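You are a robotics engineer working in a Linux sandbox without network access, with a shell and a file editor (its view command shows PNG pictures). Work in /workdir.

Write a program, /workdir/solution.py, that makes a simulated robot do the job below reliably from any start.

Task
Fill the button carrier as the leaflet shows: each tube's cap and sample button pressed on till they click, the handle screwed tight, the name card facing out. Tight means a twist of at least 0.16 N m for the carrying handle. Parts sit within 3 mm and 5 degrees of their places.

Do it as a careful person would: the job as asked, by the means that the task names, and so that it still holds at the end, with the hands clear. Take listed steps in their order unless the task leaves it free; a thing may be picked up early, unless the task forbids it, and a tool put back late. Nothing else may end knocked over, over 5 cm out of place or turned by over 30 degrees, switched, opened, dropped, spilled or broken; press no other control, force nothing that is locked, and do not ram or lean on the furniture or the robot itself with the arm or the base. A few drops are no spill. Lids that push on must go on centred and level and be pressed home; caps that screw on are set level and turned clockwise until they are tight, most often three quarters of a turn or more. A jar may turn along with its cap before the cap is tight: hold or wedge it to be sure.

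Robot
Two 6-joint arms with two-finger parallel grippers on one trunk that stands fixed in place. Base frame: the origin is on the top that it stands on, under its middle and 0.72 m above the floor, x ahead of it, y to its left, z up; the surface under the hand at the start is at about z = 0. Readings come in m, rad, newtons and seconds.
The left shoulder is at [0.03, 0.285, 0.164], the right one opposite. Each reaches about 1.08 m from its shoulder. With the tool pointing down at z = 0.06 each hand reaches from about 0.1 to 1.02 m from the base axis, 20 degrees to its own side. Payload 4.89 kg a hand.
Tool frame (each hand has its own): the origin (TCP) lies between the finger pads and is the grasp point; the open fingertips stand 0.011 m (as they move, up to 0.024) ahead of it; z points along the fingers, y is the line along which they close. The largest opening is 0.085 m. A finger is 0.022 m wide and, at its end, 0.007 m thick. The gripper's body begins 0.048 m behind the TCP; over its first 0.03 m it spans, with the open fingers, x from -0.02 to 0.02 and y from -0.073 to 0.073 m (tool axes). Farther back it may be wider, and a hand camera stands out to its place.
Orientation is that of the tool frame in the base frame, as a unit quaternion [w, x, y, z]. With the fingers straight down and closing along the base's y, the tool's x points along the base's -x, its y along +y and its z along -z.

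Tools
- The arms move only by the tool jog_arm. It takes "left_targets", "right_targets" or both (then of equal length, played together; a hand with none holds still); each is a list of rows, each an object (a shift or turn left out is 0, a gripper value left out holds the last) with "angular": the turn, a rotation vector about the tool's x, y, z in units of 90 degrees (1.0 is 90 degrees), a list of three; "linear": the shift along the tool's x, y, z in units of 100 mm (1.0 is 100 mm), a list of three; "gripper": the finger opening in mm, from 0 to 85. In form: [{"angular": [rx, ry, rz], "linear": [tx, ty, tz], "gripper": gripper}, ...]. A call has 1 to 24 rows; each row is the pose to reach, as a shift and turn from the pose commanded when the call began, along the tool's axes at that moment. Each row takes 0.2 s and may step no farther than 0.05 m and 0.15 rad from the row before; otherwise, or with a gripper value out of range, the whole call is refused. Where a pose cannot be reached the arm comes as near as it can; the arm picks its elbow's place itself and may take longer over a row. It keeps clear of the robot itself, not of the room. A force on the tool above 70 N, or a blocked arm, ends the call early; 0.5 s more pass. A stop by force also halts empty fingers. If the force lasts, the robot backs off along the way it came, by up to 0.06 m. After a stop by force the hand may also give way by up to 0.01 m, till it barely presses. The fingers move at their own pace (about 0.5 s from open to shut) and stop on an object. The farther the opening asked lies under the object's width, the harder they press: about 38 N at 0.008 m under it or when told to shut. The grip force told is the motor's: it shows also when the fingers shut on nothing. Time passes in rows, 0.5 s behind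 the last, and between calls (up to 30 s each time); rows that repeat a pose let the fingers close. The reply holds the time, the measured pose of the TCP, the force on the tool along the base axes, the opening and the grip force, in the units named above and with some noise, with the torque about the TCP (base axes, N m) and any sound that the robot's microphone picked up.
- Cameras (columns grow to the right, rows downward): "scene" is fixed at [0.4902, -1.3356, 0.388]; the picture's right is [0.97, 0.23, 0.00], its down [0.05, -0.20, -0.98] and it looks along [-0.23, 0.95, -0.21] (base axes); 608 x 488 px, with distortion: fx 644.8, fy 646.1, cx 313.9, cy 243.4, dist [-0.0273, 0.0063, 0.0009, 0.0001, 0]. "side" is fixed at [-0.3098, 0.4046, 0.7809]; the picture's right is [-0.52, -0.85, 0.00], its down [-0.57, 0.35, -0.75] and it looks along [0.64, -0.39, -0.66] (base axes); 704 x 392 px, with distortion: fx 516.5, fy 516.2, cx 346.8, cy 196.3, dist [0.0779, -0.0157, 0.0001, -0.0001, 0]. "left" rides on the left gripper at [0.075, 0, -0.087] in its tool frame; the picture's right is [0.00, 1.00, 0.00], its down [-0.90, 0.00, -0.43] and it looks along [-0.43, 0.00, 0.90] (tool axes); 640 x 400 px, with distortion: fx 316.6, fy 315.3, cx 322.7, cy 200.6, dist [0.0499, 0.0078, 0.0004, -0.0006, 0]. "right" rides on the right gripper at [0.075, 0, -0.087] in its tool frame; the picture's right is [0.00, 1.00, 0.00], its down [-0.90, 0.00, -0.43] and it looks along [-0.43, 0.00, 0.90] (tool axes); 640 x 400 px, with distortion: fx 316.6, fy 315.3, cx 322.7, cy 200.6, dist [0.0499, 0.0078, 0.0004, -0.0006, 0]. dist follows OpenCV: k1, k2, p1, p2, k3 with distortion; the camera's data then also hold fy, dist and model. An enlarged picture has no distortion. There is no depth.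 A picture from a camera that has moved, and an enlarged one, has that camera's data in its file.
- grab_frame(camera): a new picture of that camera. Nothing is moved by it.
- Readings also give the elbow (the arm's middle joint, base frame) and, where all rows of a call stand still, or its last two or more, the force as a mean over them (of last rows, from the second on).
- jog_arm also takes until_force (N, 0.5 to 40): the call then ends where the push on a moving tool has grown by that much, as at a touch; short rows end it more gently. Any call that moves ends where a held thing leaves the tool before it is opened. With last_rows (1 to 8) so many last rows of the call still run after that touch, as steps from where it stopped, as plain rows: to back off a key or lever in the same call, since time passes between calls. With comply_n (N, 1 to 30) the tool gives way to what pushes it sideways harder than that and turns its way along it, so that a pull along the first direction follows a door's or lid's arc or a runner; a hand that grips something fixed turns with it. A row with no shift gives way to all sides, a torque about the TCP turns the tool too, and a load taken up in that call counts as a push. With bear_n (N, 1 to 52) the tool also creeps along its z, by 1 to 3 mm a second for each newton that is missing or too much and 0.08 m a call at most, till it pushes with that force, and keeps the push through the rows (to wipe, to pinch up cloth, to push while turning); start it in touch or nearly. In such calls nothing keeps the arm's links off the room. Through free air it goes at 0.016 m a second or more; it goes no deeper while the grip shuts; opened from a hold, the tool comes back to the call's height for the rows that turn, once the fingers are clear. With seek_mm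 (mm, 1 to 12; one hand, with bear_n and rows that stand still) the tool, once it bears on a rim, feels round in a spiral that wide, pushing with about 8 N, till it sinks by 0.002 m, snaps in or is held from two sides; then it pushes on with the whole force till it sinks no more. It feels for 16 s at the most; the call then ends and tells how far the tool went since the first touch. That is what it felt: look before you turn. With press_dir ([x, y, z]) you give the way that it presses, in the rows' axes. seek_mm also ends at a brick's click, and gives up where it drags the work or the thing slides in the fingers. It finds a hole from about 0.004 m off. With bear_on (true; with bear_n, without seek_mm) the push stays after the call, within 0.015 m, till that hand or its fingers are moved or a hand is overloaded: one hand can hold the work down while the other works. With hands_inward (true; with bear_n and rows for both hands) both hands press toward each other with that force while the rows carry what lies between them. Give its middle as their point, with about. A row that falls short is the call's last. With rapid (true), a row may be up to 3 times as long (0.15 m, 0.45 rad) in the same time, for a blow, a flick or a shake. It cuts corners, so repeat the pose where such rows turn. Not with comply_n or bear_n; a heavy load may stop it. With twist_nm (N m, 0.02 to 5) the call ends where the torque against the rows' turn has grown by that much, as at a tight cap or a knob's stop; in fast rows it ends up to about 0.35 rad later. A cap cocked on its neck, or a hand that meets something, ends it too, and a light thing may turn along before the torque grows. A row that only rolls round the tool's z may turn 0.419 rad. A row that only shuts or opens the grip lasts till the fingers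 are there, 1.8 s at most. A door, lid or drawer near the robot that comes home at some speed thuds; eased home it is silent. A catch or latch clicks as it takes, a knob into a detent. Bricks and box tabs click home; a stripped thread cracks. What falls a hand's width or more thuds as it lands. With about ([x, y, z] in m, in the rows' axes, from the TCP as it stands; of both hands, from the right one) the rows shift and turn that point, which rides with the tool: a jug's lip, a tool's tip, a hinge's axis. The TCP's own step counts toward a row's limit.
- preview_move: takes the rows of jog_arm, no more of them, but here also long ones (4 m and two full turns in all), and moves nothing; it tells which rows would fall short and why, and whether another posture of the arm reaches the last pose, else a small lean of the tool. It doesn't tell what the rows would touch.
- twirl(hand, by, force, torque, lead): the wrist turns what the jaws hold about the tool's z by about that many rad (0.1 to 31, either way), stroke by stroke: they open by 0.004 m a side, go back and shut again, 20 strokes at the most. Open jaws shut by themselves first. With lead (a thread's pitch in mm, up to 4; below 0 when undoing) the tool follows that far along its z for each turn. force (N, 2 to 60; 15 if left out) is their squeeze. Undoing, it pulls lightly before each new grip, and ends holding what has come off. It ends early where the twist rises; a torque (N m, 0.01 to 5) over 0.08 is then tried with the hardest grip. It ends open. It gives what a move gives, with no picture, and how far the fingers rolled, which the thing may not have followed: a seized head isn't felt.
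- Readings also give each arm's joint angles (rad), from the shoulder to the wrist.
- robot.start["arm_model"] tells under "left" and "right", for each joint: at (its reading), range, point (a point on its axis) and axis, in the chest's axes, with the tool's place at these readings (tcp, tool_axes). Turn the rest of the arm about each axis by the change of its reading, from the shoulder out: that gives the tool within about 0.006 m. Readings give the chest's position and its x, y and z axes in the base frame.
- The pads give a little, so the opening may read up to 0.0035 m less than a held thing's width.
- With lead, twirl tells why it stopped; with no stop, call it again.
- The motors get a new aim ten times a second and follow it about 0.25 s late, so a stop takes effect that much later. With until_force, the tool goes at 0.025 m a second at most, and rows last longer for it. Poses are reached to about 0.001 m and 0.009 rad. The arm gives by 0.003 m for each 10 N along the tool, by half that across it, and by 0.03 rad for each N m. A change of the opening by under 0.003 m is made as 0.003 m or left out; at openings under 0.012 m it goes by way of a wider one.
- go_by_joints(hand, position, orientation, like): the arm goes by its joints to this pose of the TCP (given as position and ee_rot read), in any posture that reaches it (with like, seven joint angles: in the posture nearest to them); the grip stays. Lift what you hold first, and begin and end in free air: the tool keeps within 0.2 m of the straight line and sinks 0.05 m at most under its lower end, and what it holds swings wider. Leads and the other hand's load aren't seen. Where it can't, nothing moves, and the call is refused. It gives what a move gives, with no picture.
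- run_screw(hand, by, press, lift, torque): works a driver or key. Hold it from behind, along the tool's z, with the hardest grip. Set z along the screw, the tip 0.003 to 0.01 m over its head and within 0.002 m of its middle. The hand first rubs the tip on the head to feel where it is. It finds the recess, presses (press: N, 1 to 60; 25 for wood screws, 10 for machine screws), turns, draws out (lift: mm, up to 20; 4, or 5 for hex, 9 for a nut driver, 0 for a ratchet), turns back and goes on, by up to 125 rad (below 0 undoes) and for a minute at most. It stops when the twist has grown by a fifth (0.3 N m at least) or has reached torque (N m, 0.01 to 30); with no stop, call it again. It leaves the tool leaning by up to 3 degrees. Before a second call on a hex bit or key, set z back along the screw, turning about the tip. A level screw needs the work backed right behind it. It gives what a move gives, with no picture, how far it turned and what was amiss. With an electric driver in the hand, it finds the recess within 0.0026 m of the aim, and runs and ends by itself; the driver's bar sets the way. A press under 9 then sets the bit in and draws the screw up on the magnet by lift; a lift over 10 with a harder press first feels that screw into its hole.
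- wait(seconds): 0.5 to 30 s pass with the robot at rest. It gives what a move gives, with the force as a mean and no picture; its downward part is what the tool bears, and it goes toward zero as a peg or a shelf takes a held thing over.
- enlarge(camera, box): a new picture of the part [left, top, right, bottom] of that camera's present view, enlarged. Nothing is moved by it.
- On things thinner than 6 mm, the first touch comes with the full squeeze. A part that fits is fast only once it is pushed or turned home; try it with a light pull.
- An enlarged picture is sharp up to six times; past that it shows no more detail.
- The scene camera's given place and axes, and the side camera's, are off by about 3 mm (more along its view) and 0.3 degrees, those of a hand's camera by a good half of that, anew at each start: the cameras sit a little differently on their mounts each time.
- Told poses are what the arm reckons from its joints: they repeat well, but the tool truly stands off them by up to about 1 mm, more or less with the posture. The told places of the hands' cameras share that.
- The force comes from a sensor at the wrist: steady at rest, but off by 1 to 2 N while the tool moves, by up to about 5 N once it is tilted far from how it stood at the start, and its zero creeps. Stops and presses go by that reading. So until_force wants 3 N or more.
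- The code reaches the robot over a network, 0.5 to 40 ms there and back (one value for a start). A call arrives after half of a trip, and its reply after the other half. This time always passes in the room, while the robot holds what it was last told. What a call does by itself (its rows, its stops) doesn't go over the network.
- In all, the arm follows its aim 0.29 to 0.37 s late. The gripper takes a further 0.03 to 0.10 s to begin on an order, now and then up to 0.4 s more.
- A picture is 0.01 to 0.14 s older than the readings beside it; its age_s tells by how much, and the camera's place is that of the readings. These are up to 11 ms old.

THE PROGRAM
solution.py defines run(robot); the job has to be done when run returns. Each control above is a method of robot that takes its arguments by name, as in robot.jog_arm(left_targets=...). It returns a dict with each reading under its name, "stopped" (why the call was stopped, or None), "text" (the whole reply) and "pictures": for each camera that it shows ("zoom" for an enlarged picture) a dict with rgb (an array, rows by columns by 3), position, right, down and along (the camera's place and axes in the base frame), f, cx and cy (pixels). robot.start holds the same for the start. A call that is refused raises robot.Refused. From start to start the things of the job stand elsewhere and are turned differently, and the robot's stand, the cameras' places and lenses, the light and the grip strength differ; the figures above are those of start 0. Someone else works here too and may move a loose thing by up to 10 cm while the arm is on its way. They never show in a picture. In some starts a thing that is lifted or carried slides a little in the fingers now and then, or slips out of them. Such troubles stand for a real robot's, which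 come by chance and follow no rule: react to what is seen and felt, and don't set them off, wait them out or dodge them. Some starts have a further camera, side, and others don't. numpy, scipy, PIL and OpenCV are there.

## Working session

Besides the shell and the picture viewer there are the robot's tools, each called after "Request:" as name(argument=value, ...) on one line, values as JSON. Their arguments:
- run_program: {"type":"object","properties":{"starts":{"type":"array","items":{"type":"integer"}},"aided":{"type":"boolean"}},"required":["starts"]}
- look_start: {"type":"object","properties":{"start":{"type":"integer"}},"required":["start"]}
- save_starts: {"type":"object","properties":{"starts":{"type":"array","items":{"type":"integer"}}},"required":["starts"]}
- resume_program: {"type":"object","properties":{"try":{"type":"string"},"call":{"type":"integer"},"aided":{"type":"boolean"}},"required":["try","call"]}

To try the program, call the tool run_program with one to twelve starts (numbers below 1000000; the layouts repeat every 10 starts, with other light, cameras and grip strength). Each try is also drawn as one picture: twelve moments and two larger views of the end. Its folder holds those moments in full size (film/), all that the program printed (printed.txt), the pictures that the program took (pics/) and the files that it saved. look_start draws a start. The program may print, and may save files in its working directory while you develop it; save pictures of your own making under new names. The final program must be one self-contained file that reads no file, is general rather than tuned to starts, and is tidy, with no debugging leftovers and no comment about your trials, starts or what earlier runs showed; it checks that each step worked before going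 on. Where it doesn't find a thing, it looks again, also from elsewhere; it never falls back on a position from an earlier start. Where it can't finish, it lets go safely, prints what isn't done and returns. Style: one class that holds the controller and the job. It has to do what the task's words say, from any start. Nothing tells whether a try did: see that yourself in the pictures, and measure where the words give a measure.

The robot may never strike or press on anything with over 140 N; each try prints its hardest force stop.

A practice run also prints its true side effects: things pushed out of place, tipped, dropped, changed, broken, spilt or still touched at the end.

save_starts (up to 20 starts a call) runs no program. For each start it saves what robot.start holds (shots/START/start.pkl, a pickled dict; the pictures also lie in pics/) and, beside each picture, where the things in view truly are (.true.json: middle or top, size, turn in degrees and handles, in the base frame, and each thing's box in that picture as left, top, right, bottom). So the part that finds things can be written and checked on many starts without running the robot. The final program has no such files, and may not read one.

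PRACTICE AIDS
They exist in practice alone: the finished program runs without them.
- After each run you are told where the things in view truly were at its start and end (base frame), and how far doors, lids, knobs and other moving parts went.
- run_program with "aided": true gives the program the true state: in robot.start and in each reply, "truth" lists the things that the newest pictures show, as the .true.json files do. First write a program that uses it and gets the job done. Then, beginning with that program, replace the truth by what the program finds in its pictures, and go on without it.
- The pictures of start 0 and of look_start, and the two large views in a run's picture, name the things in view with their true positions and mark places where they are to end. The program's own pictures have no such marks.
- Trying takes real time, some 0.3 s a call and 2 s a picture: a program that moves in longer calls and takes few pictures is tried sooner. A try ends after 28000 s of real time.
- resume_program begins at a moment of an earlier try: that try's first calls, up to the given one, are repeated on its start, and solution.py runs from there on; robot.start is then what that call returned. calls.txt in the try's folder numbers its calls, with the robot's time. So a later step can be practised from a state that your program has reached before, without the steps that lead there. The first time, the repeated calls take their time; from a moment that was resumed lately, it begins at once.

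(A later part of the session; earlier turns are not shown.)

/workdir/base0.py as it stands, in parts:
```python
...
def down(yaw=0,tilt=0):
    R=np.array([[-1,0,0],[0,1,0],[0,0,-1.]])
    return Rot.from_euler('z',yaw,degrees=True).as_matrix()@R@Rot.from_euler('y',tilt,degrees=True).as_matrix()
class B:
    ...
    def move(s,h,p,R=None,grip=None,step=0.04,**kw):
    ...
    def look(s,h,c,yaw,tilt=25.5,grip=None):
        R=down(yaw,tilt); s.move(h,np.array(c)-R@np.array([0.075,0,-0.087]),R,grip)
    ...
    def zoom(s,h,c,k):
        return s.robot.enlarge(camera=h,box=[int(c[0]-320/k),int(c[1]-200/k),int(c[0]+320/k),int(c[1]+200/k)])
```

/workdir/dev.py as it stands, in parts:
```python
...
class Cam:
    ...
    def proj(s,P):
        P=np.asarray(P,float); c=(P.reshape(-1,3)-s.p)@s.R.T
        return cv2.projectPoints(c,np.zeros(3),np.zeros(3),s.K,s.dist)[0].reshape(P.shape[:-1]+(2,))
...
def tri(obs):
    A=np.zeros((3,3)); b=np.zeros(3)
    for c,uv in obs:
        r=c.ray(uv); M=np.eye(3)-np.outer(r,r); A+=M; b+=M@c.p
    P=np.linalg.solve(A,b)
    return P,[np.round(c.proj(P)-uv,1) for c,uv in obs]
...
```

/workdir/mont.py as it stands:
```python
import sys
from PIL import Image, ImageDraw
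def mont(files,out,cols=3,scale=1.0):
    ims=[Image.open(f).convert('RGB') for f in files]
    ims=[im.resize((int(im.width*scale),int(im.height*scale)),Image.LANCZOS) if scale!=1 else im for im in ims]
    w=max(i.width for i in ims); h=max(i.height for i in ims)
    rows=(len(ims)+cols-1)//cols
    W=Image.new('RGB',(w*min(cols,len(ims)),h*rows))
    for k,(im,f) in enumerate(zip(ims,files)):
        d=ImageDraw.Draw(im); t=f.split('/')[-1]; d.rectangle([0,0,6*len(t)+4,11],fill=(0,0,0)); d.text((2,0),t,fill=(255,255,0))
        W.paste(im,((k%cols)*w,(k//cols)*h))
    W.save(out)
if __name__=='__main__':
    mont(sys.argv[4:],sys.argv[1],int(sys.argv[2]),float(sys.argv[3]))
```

View /workdir/v/m.png

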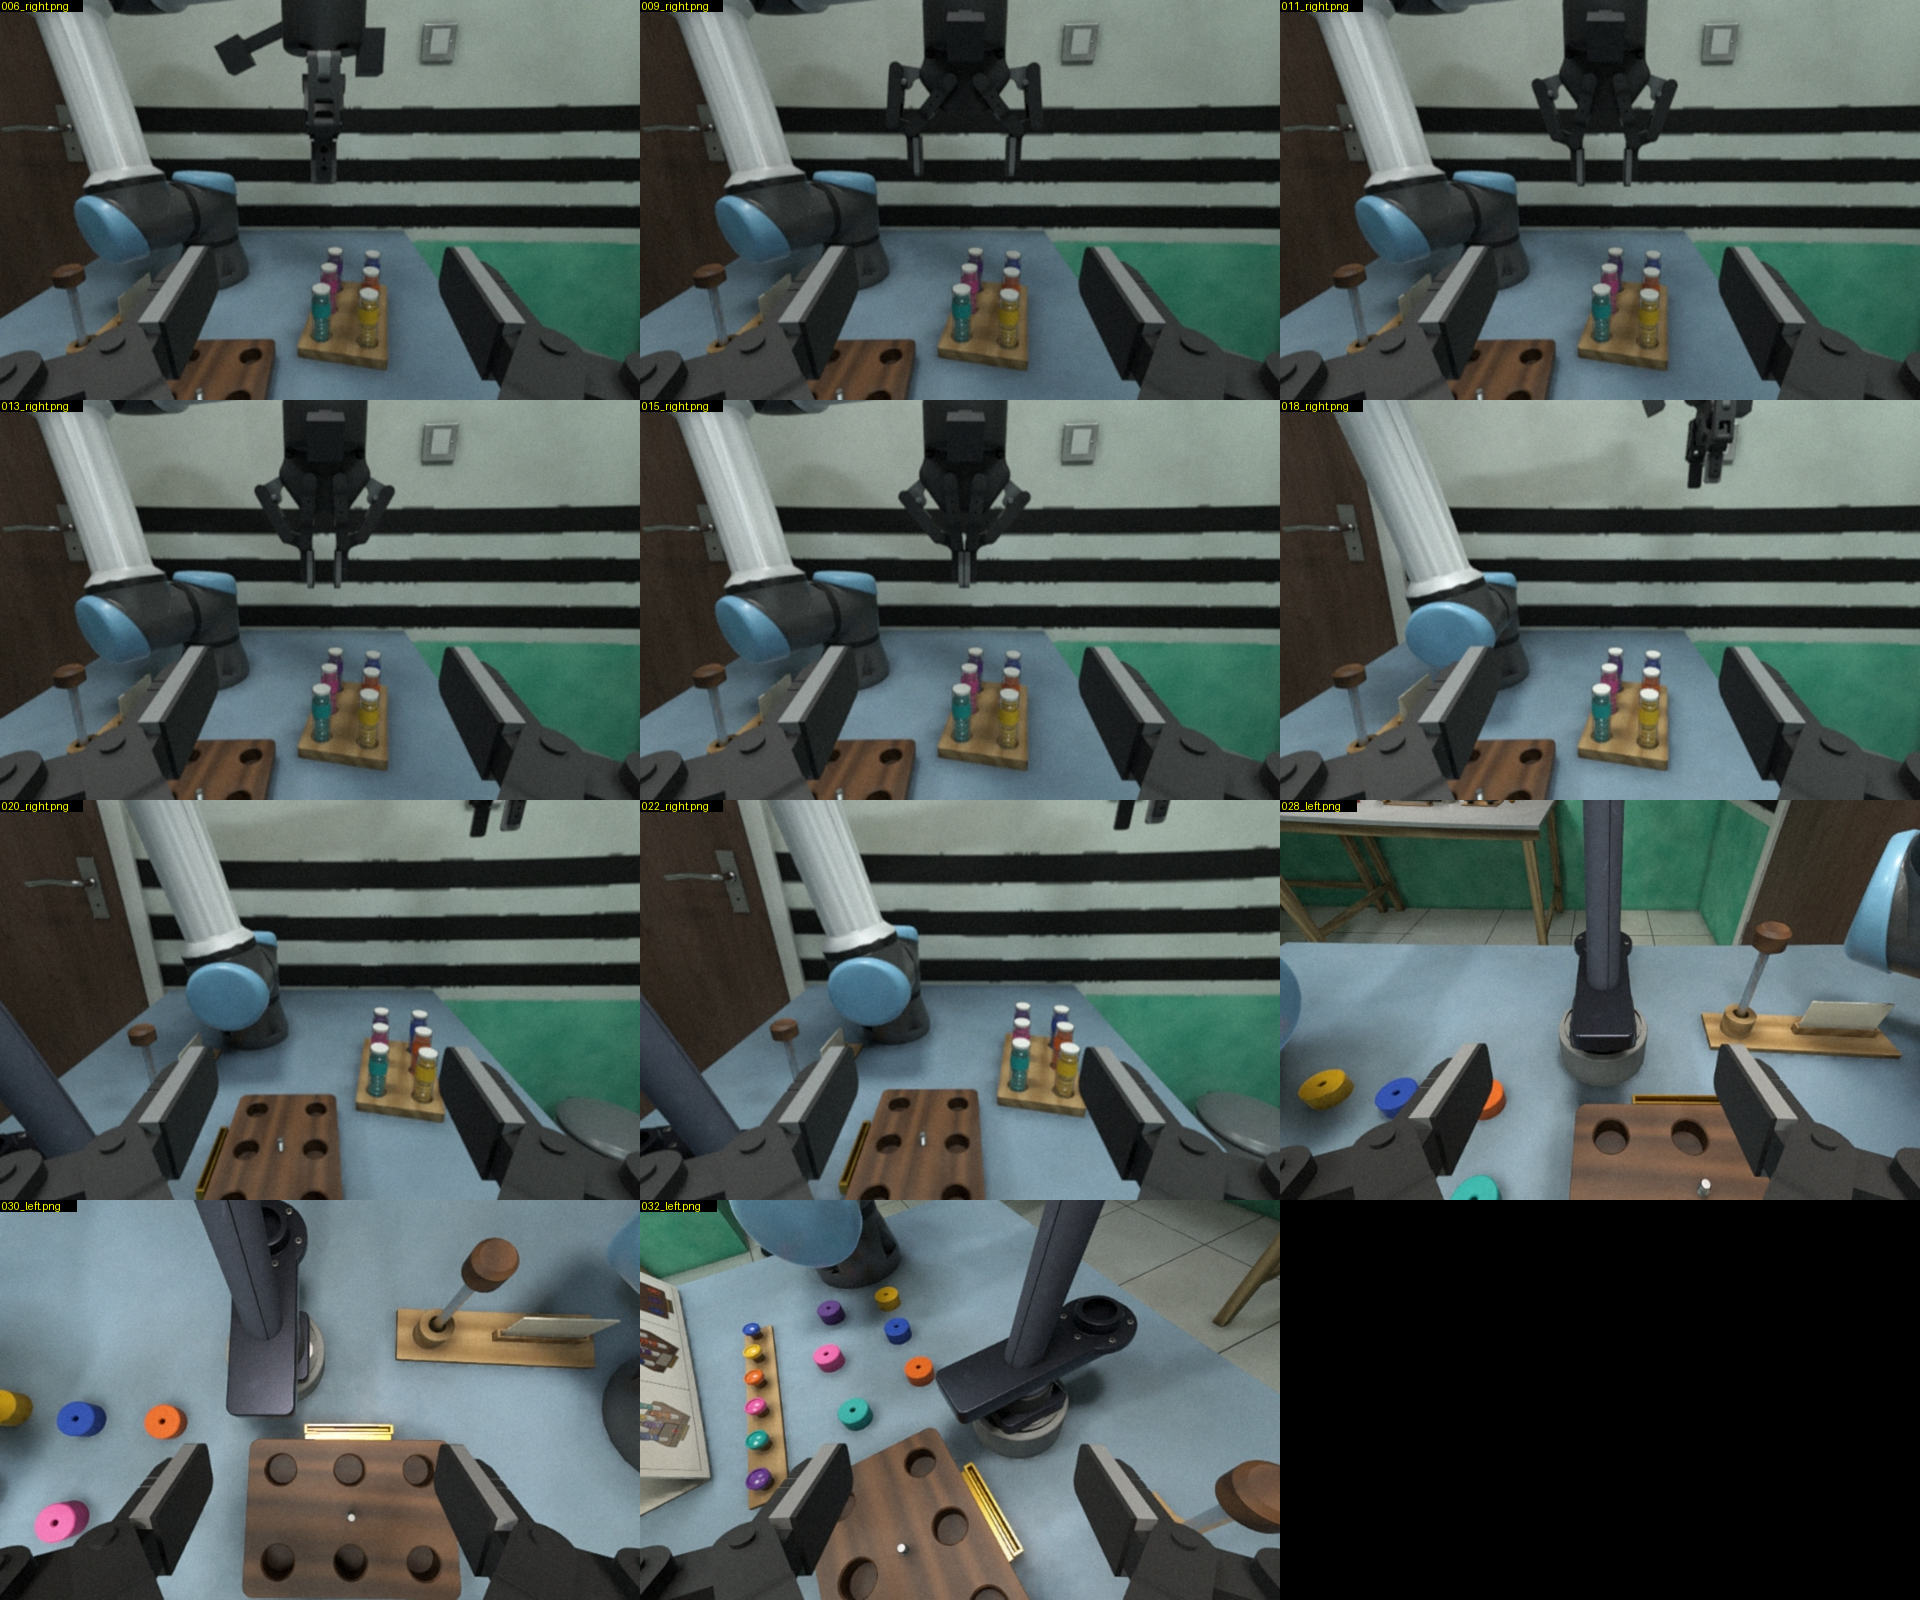

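```bash
cd /workdir; cat >> dev.py <<'EOF'
def plane(c,o,ex,ey,xr,yr,res,grid=0.01,gain=1.0):
    o,ex,ey=map(np.array,(o,ex,ey))
    xs=np.arange(xr[0],xr[1],res); ys=np.arange(yr[0],yr[1],res)
    X,Y=np.meshgrid(xs,ys)
    uv=c.proj(o+X[...,None]*ex+Y[...,None]*ey).astype(np.float32)
    im=cv2.remap(c.rgb,uv[...,0],uv[...,1],cv2.INTER_CUBIC)
    im=(255*(im/255.)**(1/gain)).astype(np.uint8)
    ov=im.copy()
    for x in np.arange(np.ceil(xr[0]/grid),xr[1]/grid):
        u=int(round((x*grid-xr[0])/res)); cv2.line(ov,(u,0),(u,im.shape[0]),(255,0,0) if x%5==0 else (0,255,255),1)
        if x%2==0: cv2.putText(im,f'{x*grid*1000:.0f}',(u-8,10),0,0.33,(255,0,0)); cv2.putText(ov,f'{x*grid*1000:.0f}',(u-8,10),0,0.33,(255,0,0))
    for y in np.arange(np.ceil(yr[0]/grid),yr[1]/grid):
        v=int(round((y*grid-yr[0])/res)); cv2.line(ov,(0,v),(im.shape[1],v),(255,0,0) if y%5==0 else (0,255,255),1)
        if y%2==0: cv2.putText(im,f'{y*grid*1000:.0f}',(0,v+3),0,0.33,(255,0,0)); cv2.putText(ov,f'{y*grid*1000:.0f}',(0,v+3),0,0.33,(255,0,0))
    return cv2.addWeighted(im,0.65,ov,0.35,0)
EOF
python3 -c "
from dev import *
ims=[plane(Cam(f'runs/004_start4/pics/{n}_right.png'),[0.3,0.1,0.3],[1,0,0],[0,0,-1],(-0.11,0.09),(-0.14,0.035),0.00033,gain=1.8) for n in ('006','009','011','013','015')]
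ims.append(ims[0]*0)
Image.fromarray(np.vstack([np.hstack(ims[:3]),np.hstack(ims[3:])])).save('v/m.png')
"
```

```text
(no output)
```

View /workdir/v/m.png

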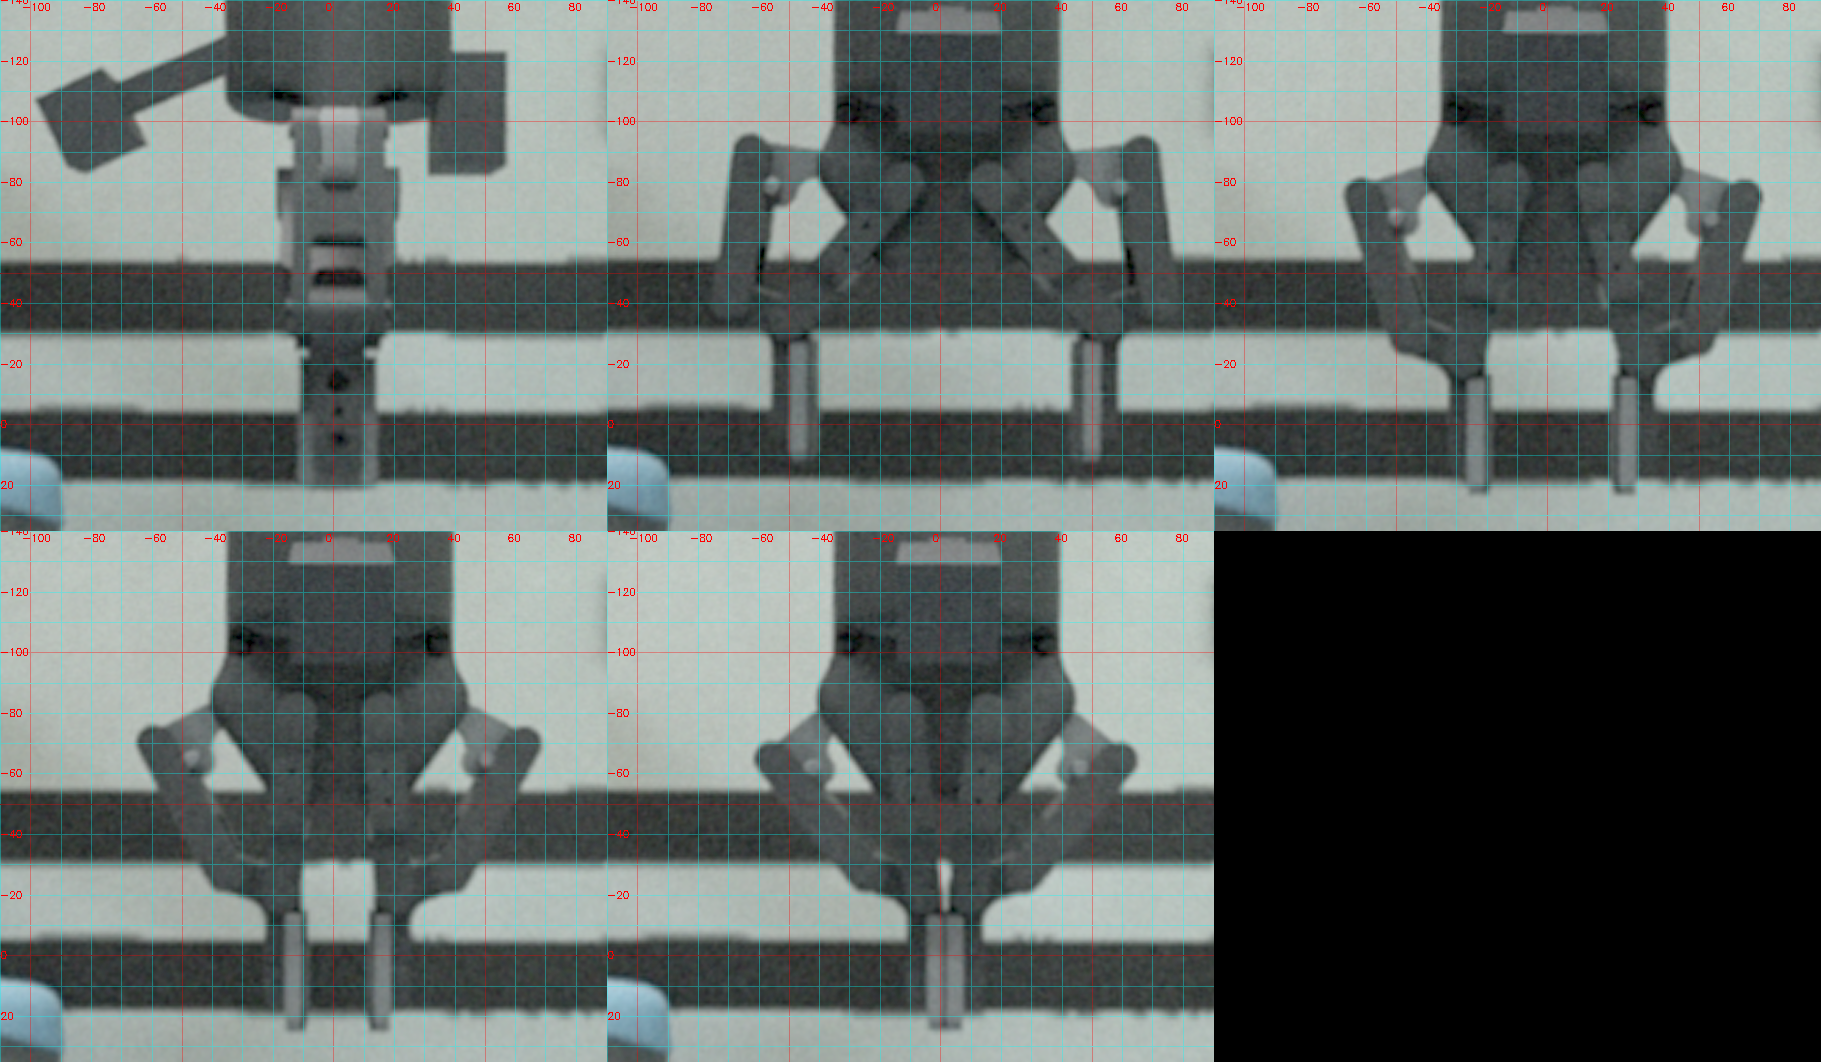

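```bash
cd /workdir; cat base0.py > solution.py; cat >> solution.py <<'EOF'
def run(robot):
    b=B(robot)
    def z(h,P,k):
        d=b.last; c=np.array([d['right'],d['down'],d['along']])@(np.array(P)-d['position'])
        u=np.clip(d['cx']+d['f']*c[0]/c[2],320/k,640-320/k); v=np.clip(d['cy']+d['f']*c[1]/c[2],200/k,400-200/k)
        b.zoom(h,(u,v),k)
    def pic(h): b.last=b.pic(h)['pictures'][h]
    b.move('left',[0.5,0.35,0.4]); b.move('right',[0.45,-0.3,0.42])
    b.move('left',[0.35,0.15,0.35])
    b.look('left',[0.18,0.04,0.27],0); pic('left'); z('left',[0.15,0.04,0.03],2); z('left',[0.07,0.04,0.03],4)
    b.move('left',[0.35,0.15,0.35],down()); b.move('left',[0.45,0.45,0.35])
    b.move('right',[0.3,-0.2,0.3])
    b.look('right',[0.16,-0.1,0.25],-90,60); pic('right'); z('right',[0.07,0.04,0.03],3); z('right',[0.15,0.04,0.03],3); z('right',[-0.03,0.17,0.08],2.5); z('right',[-0.03,0.28,0.03],4)
    b.move('right',[0.35,-0.2,0.35],down()); b.move('right',[0.45,-0.4,0.4])
    b.move('left',[0.35,0.15,0.35])
    b.look('left',[0.2,0.15,0.27],0,60); pic('left');  z('left',[-0.03,0.17,0.08],2.5); z('left',[-0.03,0.28,0.03],4); z('left',[0.0,0,0.08],2)
    for c in ('scene','side'):
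        b.last=robot.grab_frame(camera=c)['pictures'][c]
    b.move('left',[0.45,0.3,0.35],down())
    for c,P,k in (('side',[0.07,0.04,0.03],6),('side',[-0.03,0.22,0.06],5),('scene',[0.07,0.04,0.03],6),('scene',[-0.03,0.25,0.06],5)):
        d=robot.start['pictures'][c]; x=np.array([d['right'],d['down'],d['along']])@(np.array(P)-d['position']); H,W=d['rgb'].shape[:2]
        u=d['cx']+d['f']*x[0]/x[2]; v=d['cy']+d['f']*x[1]/x[2]
        robot.enlarge(camera=c,box=[int(u-W/2/k),int(v-H/2/k),int(u+W/2/k),int(v+H/2/k)])
EOF
```

```text
(no output)
```

Request:
run_program(starts=[4])

```text
start 4: the program ran to its end; ended at 30 s after 31 calls; force stops 0; side effects: none; picture: runs/005_start4/film.png
truly, at the start (base frame, m): pink button tube middle [0.31, 0.264, 0.053], turned -101.0 degrees; yellow button tube middle [0.366, 0.184, 0.053], turned -101.0 degrees; teal button tube middle [0.297, 0.197, 0.053], turned -101.0 degrees; blue button tube middle [0.392, 0.317, 0.053], turned -101.0 degrees; purple button tube middle [0.323, 0.331, 0.053], turned -101.0 degrees; orange button tube middle [0.379, 0.251, 0.053], turned -101.0 degrees; name card middle [-0.026, 0.281, 0.033], turned -93.0 degrees; pink cap middle [0.167, -0.208, 0.01], turned -175.0 degrees; pink sample button middle [0.263, -0.166, 0.018], turned 175.0 degrees; yellow cap middle [0.055, -0.281, 0.01], turned 166.0 degrees; yellow sample button middle [0.255, -0.266, 0.018], turned 175.0 degrees; teal cap middle [0.162, -0.099, 0.01], turned 170.0 degrees; teal sample button middle [0.267, -0.116, 0.018], turned 175.0 degrees; blue cap middle [0.067, -0.205, 0.01], turned -179.0 degrees; blue sample button middle [0.251, -0.316, 0.018], turned 175.0 degrees; purple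 cap middle [0.141, -0.301, 0.01], turned -158.0 degrees
truly, at the end (base frame, m): pink button tube middle [0.31, 0.264, 0.053], turned -101.0 degrees; yellow button tube middle [0.366, 0.184, 0.053], turned -101.0 degrees; teal button tube middle [0.297, 0.197, 0.053], turned -101.0 degrees; blue button tube middle [0.392, 0.317, 0.053], turned -101.0 degrees; purple button tube middle [0.323, 0.331, 0.053], turned -101.0 degrees; orange button tube middle [0.379, 0.251, 0.053], turned -101.0 degrees; name card middle [-0.026, 0.281, 0.033], turned -93.0 degrees; pink cap middle [0.167, -0.208, 0.01], turned -175.0 degrees; pink sample button middle [0.263, -0.166, 0.018], turned 175.0 degrees; yellow cap middle [0.055, -0.281, 0.01], turned 166.0 degrees; yellow sample button middle [0.255, -0.266, 0.018], turned 175.0 degrees; teal cap middle [0.162, -0.099, 0.01], turned 170.0 degrees; teal sample button middle [0.267, -0.116, 0.018], turned 175.0 degrees; blue cap middle [0.067, -0.205, 0.01], turned -179.0 degrees; blue sample button middle [0.251, -0.316, 0.018], turned 175.0 degrees; purple cap middle [0.141, -0.301, 0.01], turned -158.0 degrees
left move [0.5  0.35 0.4 ] err [-0.3  0.2 -0.3] 0.002 None [-0.148, -0.152, 0.0, 1.576, 1.429, 1.571, -0.148] []
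right move [ 0.45 -0.3   0.42] err [-0.8  0.3 -0.2] 0.006 None [-0.037, -0.234, 0.0, 1.588, 1.354, 1.567, -0.037] []
left move [0.35 0.15 0.35] err [-1.1 -0.1  0. ] 0.004 None [0.408, -0.284, 0.0, 1.805, 1.522, 1.576, 0.408] []
left move [0.21  0.04  0.159] err [0.4 0.1 1.2] 0.005 None [0.681, -0.019, 0.0, 2.054, 1.684, 1.293, 0.634] []
left move [0.35 0.15 0.35] err [ 0.7 -0.5 -0.1] 0.005 None [0.403, -0.279, 0.0, 1.799, 1.518, 1.569, 0.403] []
left move [0.45 0.45 0.35] err [0.  0.1 0.9] 0.002 None [-0.428, -0.293, 0.0, 1.806, 1.508, 1.569, -0.429] []
right move [ 0.3 -0.2  0.3] err [ 0.3 -0.1  0.6] 0.003 None [0.319, -0.476, 0.0, 2.046, 1.569, 1.573, 0.319] []
right move [ 0.16  -0.062  0.142] err [ 18.4 -18.2  21.4] 0.241 None [0.087, -0.822, 0.0, 2.763, 1.894, 0.641, 1.395] ["right hand out of reach, approached as far as the arm can: row 14 (row 14: the arm would meet the robot's body; short by 0.017 m and 0.122 rad)"]
right move [ 0.35 -0.2   0.35] err [ 0.7 -0.5  0.1] 0.006 None [0.267, -0.368, 0.0, 1.859, 1.492, 1.566, 0.264] []
right move [ 0.45 -0.4   0.4 ] err [ 0.3 -0.1  0.1] 0.002 None [-0.302, -0.283, 0.0, 1.674, 1.388, 1.567, -0.304] []
left move [0.35 0.15 0.35] err [-0.2 -0.3 -0.4] 0.004 None [0.407, -0.281, 0.0, 1.801, 1.518, 1.573, 0.405] []
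left move [0.162 0.15  0.162] err [ 0.   0.2 -0. ] 0.006 None [0.38, 0.033, 0.0, 2.14, 1.155, 1.239, 0.194] []
left move [0.45 0.3  0.35] err [ 0.4 -1.   1.4] 0.006 None [-0.037, -0.255, 0.0, 1.78, 1.529, 1.564, -0.038] []
```

```bash
cd /workdir; python3 mont.py v/m.png 3 1 $(ls runs/005_start4/pics/*.png | grep -v 000_ | grep zoom )
```

```text
(no output)
```

View /workdir/v/m.png

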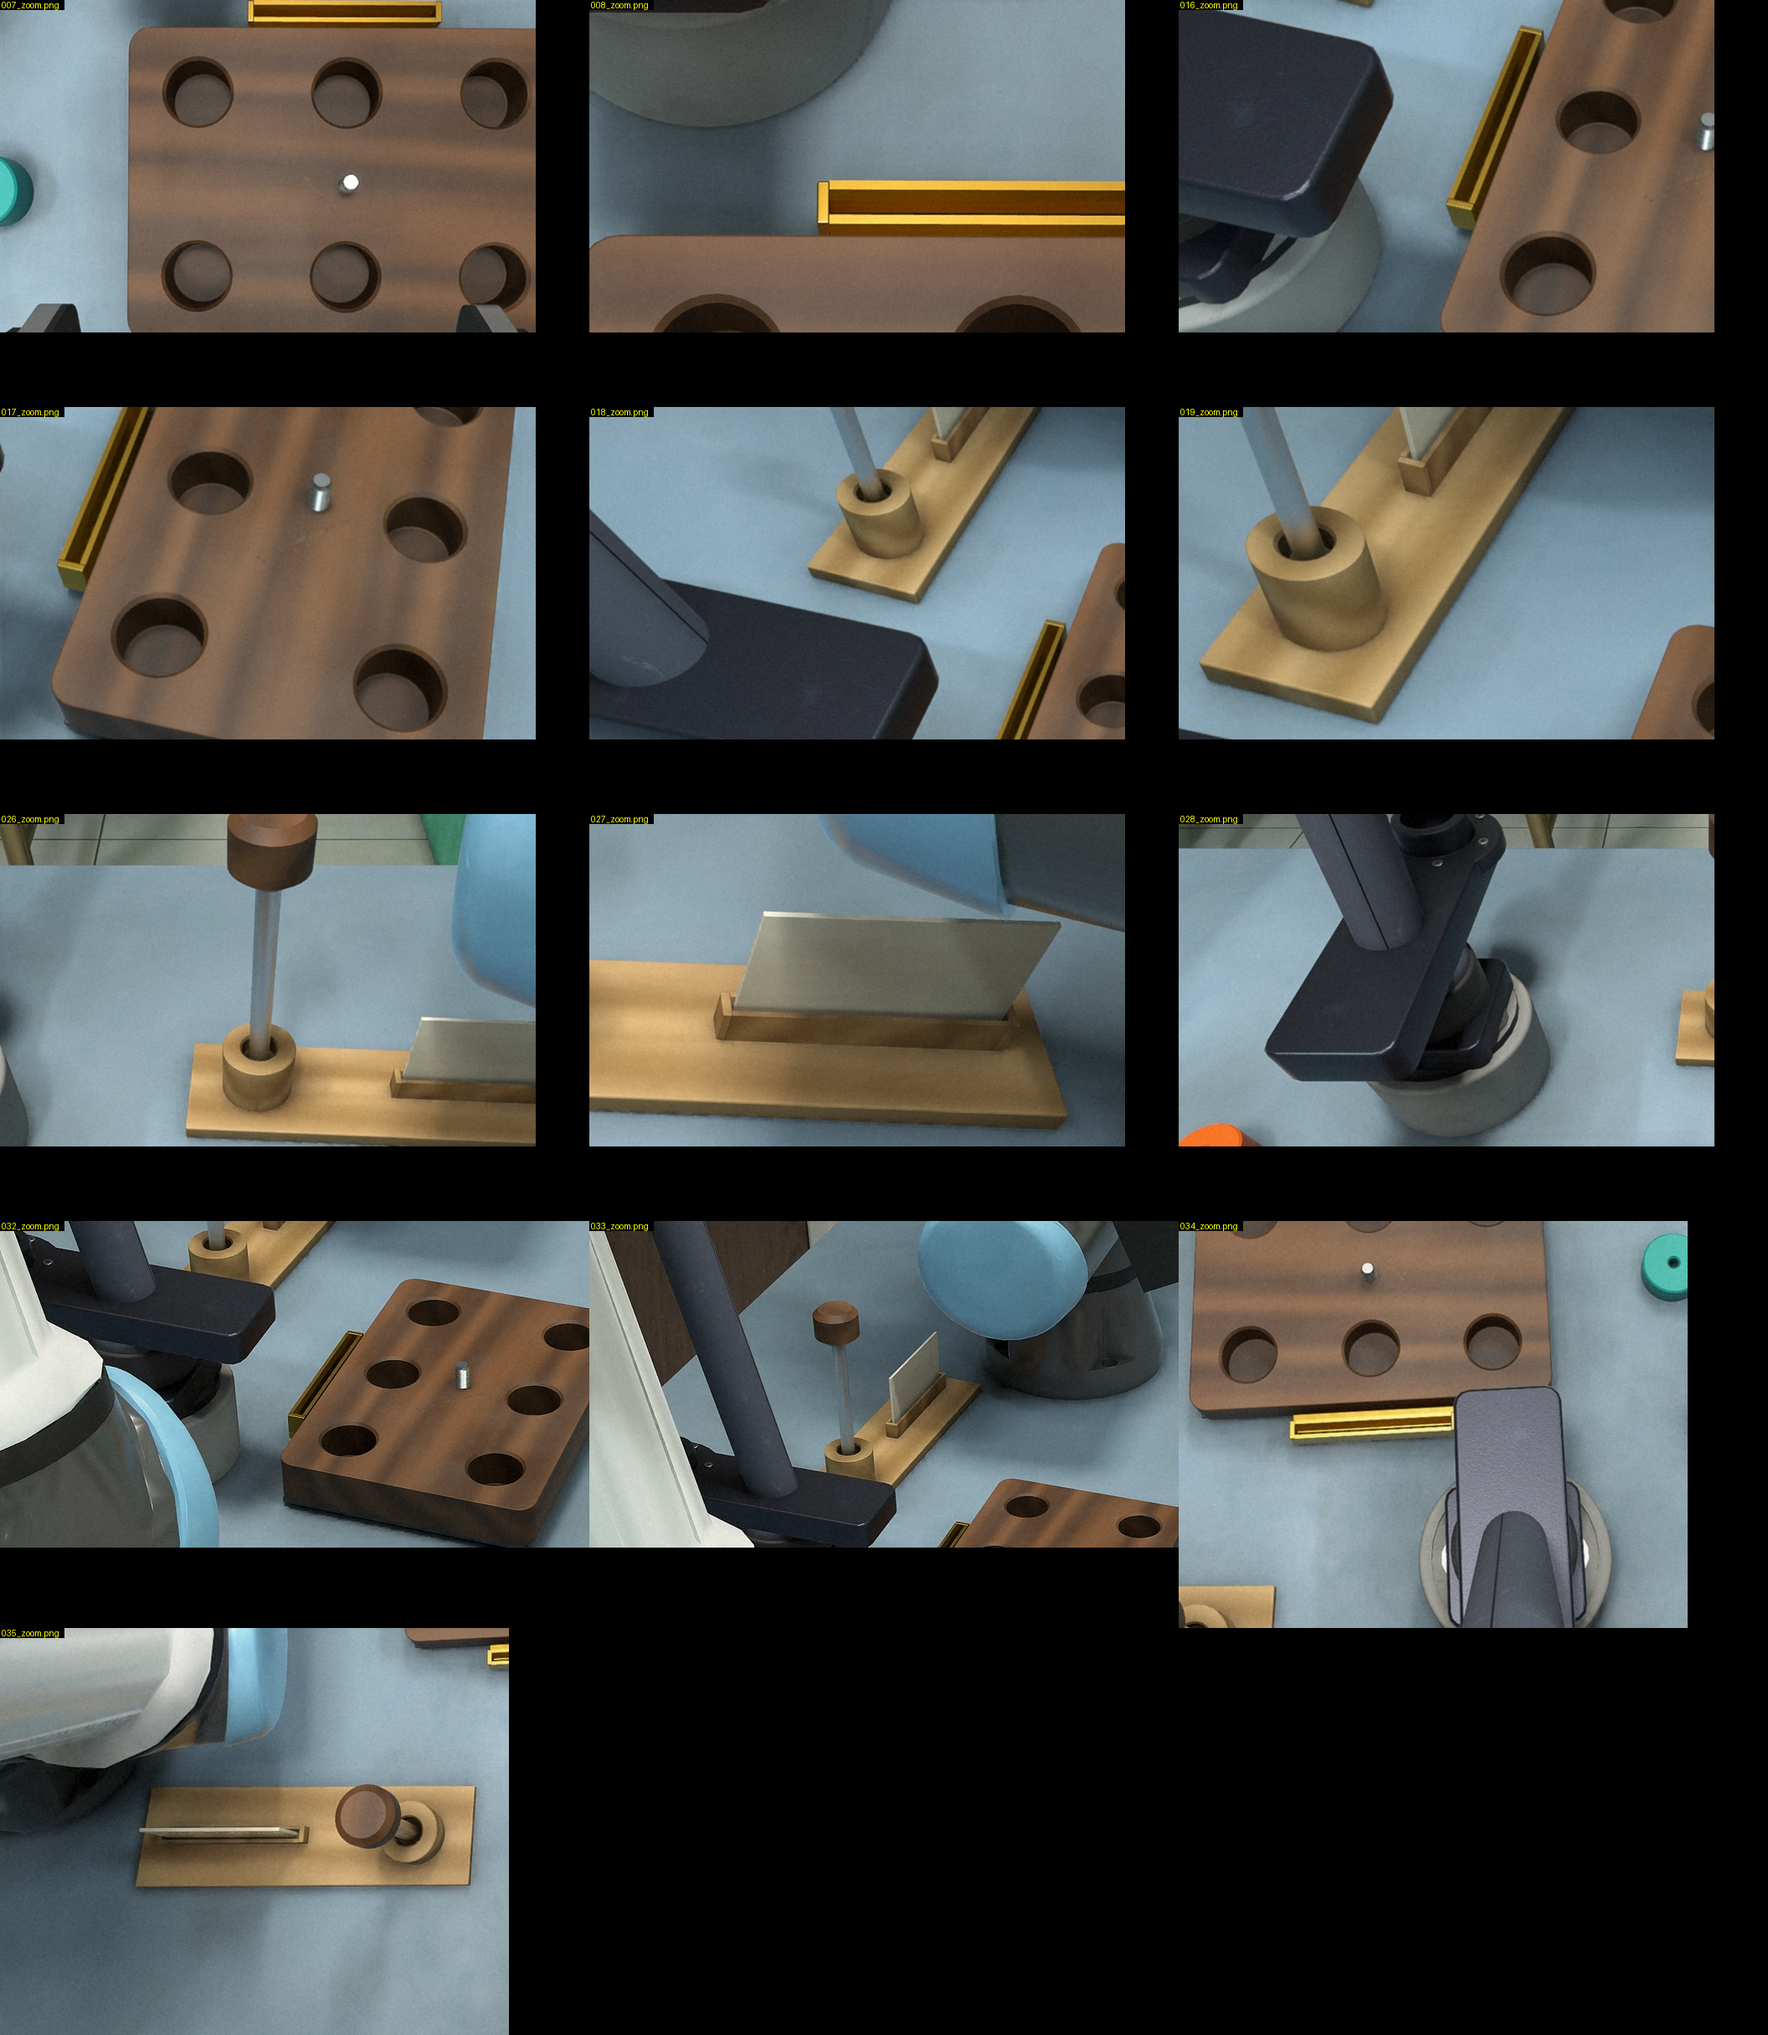

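```bash
cd /workdir; cat > meas.py <<'EOF'
from dev import *
k=1792/2112
cells={'007':(0,0),'008':(1,0),'016':(2,0),'017':(0,1),'018':(1,1),'019':(2,1),'026':(0,2),'027':(1,2),'028':(2,2),'032':(0,3),'033':(1,3),'034':(2,3),'035':(0,4)}
C={n:Cam(f'runs/005_start4/pics/{n}_zoom.png') for n in cells}
def T(name,**o):
    obs=[(C[n[1:]],np.array(uv)/k-np.array(cells[n[1:]])*[704,486]) for n,uv in o.items()]
    P,r=tri(obs); print(name,np.round(P*1000,1),[list(map(float,x)) for x in r])
T('stud top',p007=(356,184),p017=(326,486),p032=(470,1384),p034=(1386,1285))
T('stud foot',p017=(323,513),p032=(469,1405))
T('hole near mid',p007=(351.5,93),p017=(213,489),p032=(398,1392),p034=(1389,1366))
T('hole near right',p007=(200.5,93),p017=(161,643),p032=(353,1459),p034=(1513,1359))
T('hole far right',p007=(199,279),p017=(405,696),p032=(502,1488))
T('hole far mid',p007=(350,280),p017=(431,536),p032=(541,1418))
T('holder near outer',p008=(829,184),p016=(1466,207),p017=(58,572),p032=(292,1437))
T('holder near inner',p008=(829,227),p016=(1494,210),p017=(84,576))
T('holder far outer',p007=(447,1),p016=(1541,29),p032=(353,1349),p034=(1311,1455))
T('holder far inner',p007=(447,20),p016=(1565,32),p032=(368,1350),p034=(1310,1438))
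T('knob top',p033=(847,1326),p035=(368,1838),p026=(276,828))
T('cup top',p019=(1323,549),p026=(262,1062),p033=(861,1468),p035=(414,1854))
T('card top near',p027=(775,926),p033=(902,1394),p035=(282,1853))
T('card top far',p027=(1075,936),p033=(948,1350),p035=(142,1854))
T('plate corner +x near',p019=(1391,715),p026=(189,1144),p035=(482,1810))
T('plate corner -x near',p019=(1216,674),p026=(197,1057),p035=(476,1908))
T('plate corner +x far',p027=(1082,1128),p033=(994,1402),p035=(153,1812))
T('bracket fl',p016=(1392,46),p028=(1415,1068),p032=(277,1306),p034=(1477,1409))
T('bracket fr',p016=(1312,205),p028=(1284,1062),p032=(243,1355),p034=(1580,1406))
T('pole foot front',p018=(717,654),p028=(1399,961),p032=(156,1303),p034=(1533,1531))
EOF
python3 meas.py; python3 -c "
from dev import *
a=plane(Cam('runs/003_start7/pics/007_left.png'),[0.0,0.0,0.03],[0,1,0],[1,0,0],(-0.1,0.14),(0.11,0.3),0.00025)
b=plane(Cam('runs/004_start4/pics/020_right.png'),[0.0,0.0,0.0],[1,0,0],[0,0,-1],(-0.2,0.14),(-0.3,0.0),0.0004)
c=plane(Cam('shots/8/pics/000_scene.png'),[0.0,0.0,0.0],[1,0,0],[0,0,-1],(-0.3,0.14),(-0.7,0.05),0.001,grid=0.02)
Image.fromarray(a).save('v/a.png');Image.fromarray(c).save('v/c.png')
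"; python3 mont.py v/m.png 2 1 v/a.png v/c.png
```

```text
stud top [158.5  75.9  42. ] [[0.0, 2.1], [-9.2, 2.3], [4.4, -2.2], [0.3, -0.1]]
stud foot [160.   70.6  32.1] [[-7.3, 4.2], [5.0, -2.8]]
hole near mid [116.   75.9  27.1] [[-0.3, 3.0], [-9.0, -0.1], [5.3, -1.4], [1.0, 1.3]]
hole near right [116.1   7.6  27.5] [[0.8, 2.4], [-8.7, 1.3], [5.0, -1.5], [1.1, 1.3]]
hole far right [200.5   6.8  28.9] [[-0.7, 2.1], [-9.3, 1.6], [4.3, -1.8]]
hole far mid [200.6  74.5  29.2] [[-2.3, 1.8], [-9.0, -0.3], [5.0, -1.6]]
holder near outer [70.  31.1 16.7] [[6.4, 9.2], [-7.2, 2.4], [-7.1, 3.5], [5.3, -3.0]]
holder near inner [83.1 30.  23.7] [[-0.6, 10.4], [-4.2, -1.4], [-1.5, -1.4]]
holder far outer [ 70.8 120.4  19.7] [[-3.5, 3.1], [-7.4, 0.4], [5.5, -2.3], [-1.1, 2.1]]
holder far inner [ 80.3 120.6  20.5] [[-2.2, 3.6], [-9.7, 0.1], [5.7, -1.9], [-0.5, 1.2]]
knob top [-34.3 167.1 147.6] [[3.8, -1.4], [1.7, 4.7], [-1.8, 0.4]]
cup top [-33.1 167.3  34.7] [[-9.2, 3.5], [-0.6, 2.0], [4.6, -2.4], [-0.0, 2.4]]
card top near [-30.9 240.6  57.4] [[-4.4, -1.6], [4.1, -0.6], [0.3, 4.1]]
card top far [-27.2 324.4  55.9] [[-10.4, 1.6], [5.0, -2.5], [-0.2, 5.1]]
plate corner +x near [ -4.3 131.7   7.3] [[-7.8, 0.7], [-0.2, 1.9], [-2.1, -1.9]]
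plate corner -x near [-63.2 134.    7.6] [[-6.9, -2.6], [-0.6, 3.0], [-1.3, -0.6]]
plate corner +x far [  3.1 341.1   5.9] [[-6.5, -0.4], [4.3, -1.9], [0.5, 4.2]]
bracket fl [ 69.6  26.2 104.6] [[-6.4, 5.7], [-3.5, 2.5], [6.1, -3.7], [-0.9, 5.7]]
bracket fr [ 69.8 -24.4 105. ] [[-10.4, 0.5], [-1.8, 9.1], [-0.3, -3.7], [-1.2, 2.0]]
pole foot front [ 11.1   2.4 107.8] [[-16.7, 5.0], [0.6, 2.8], [5.8, -1.8], [-3.1, 1.2]]
```

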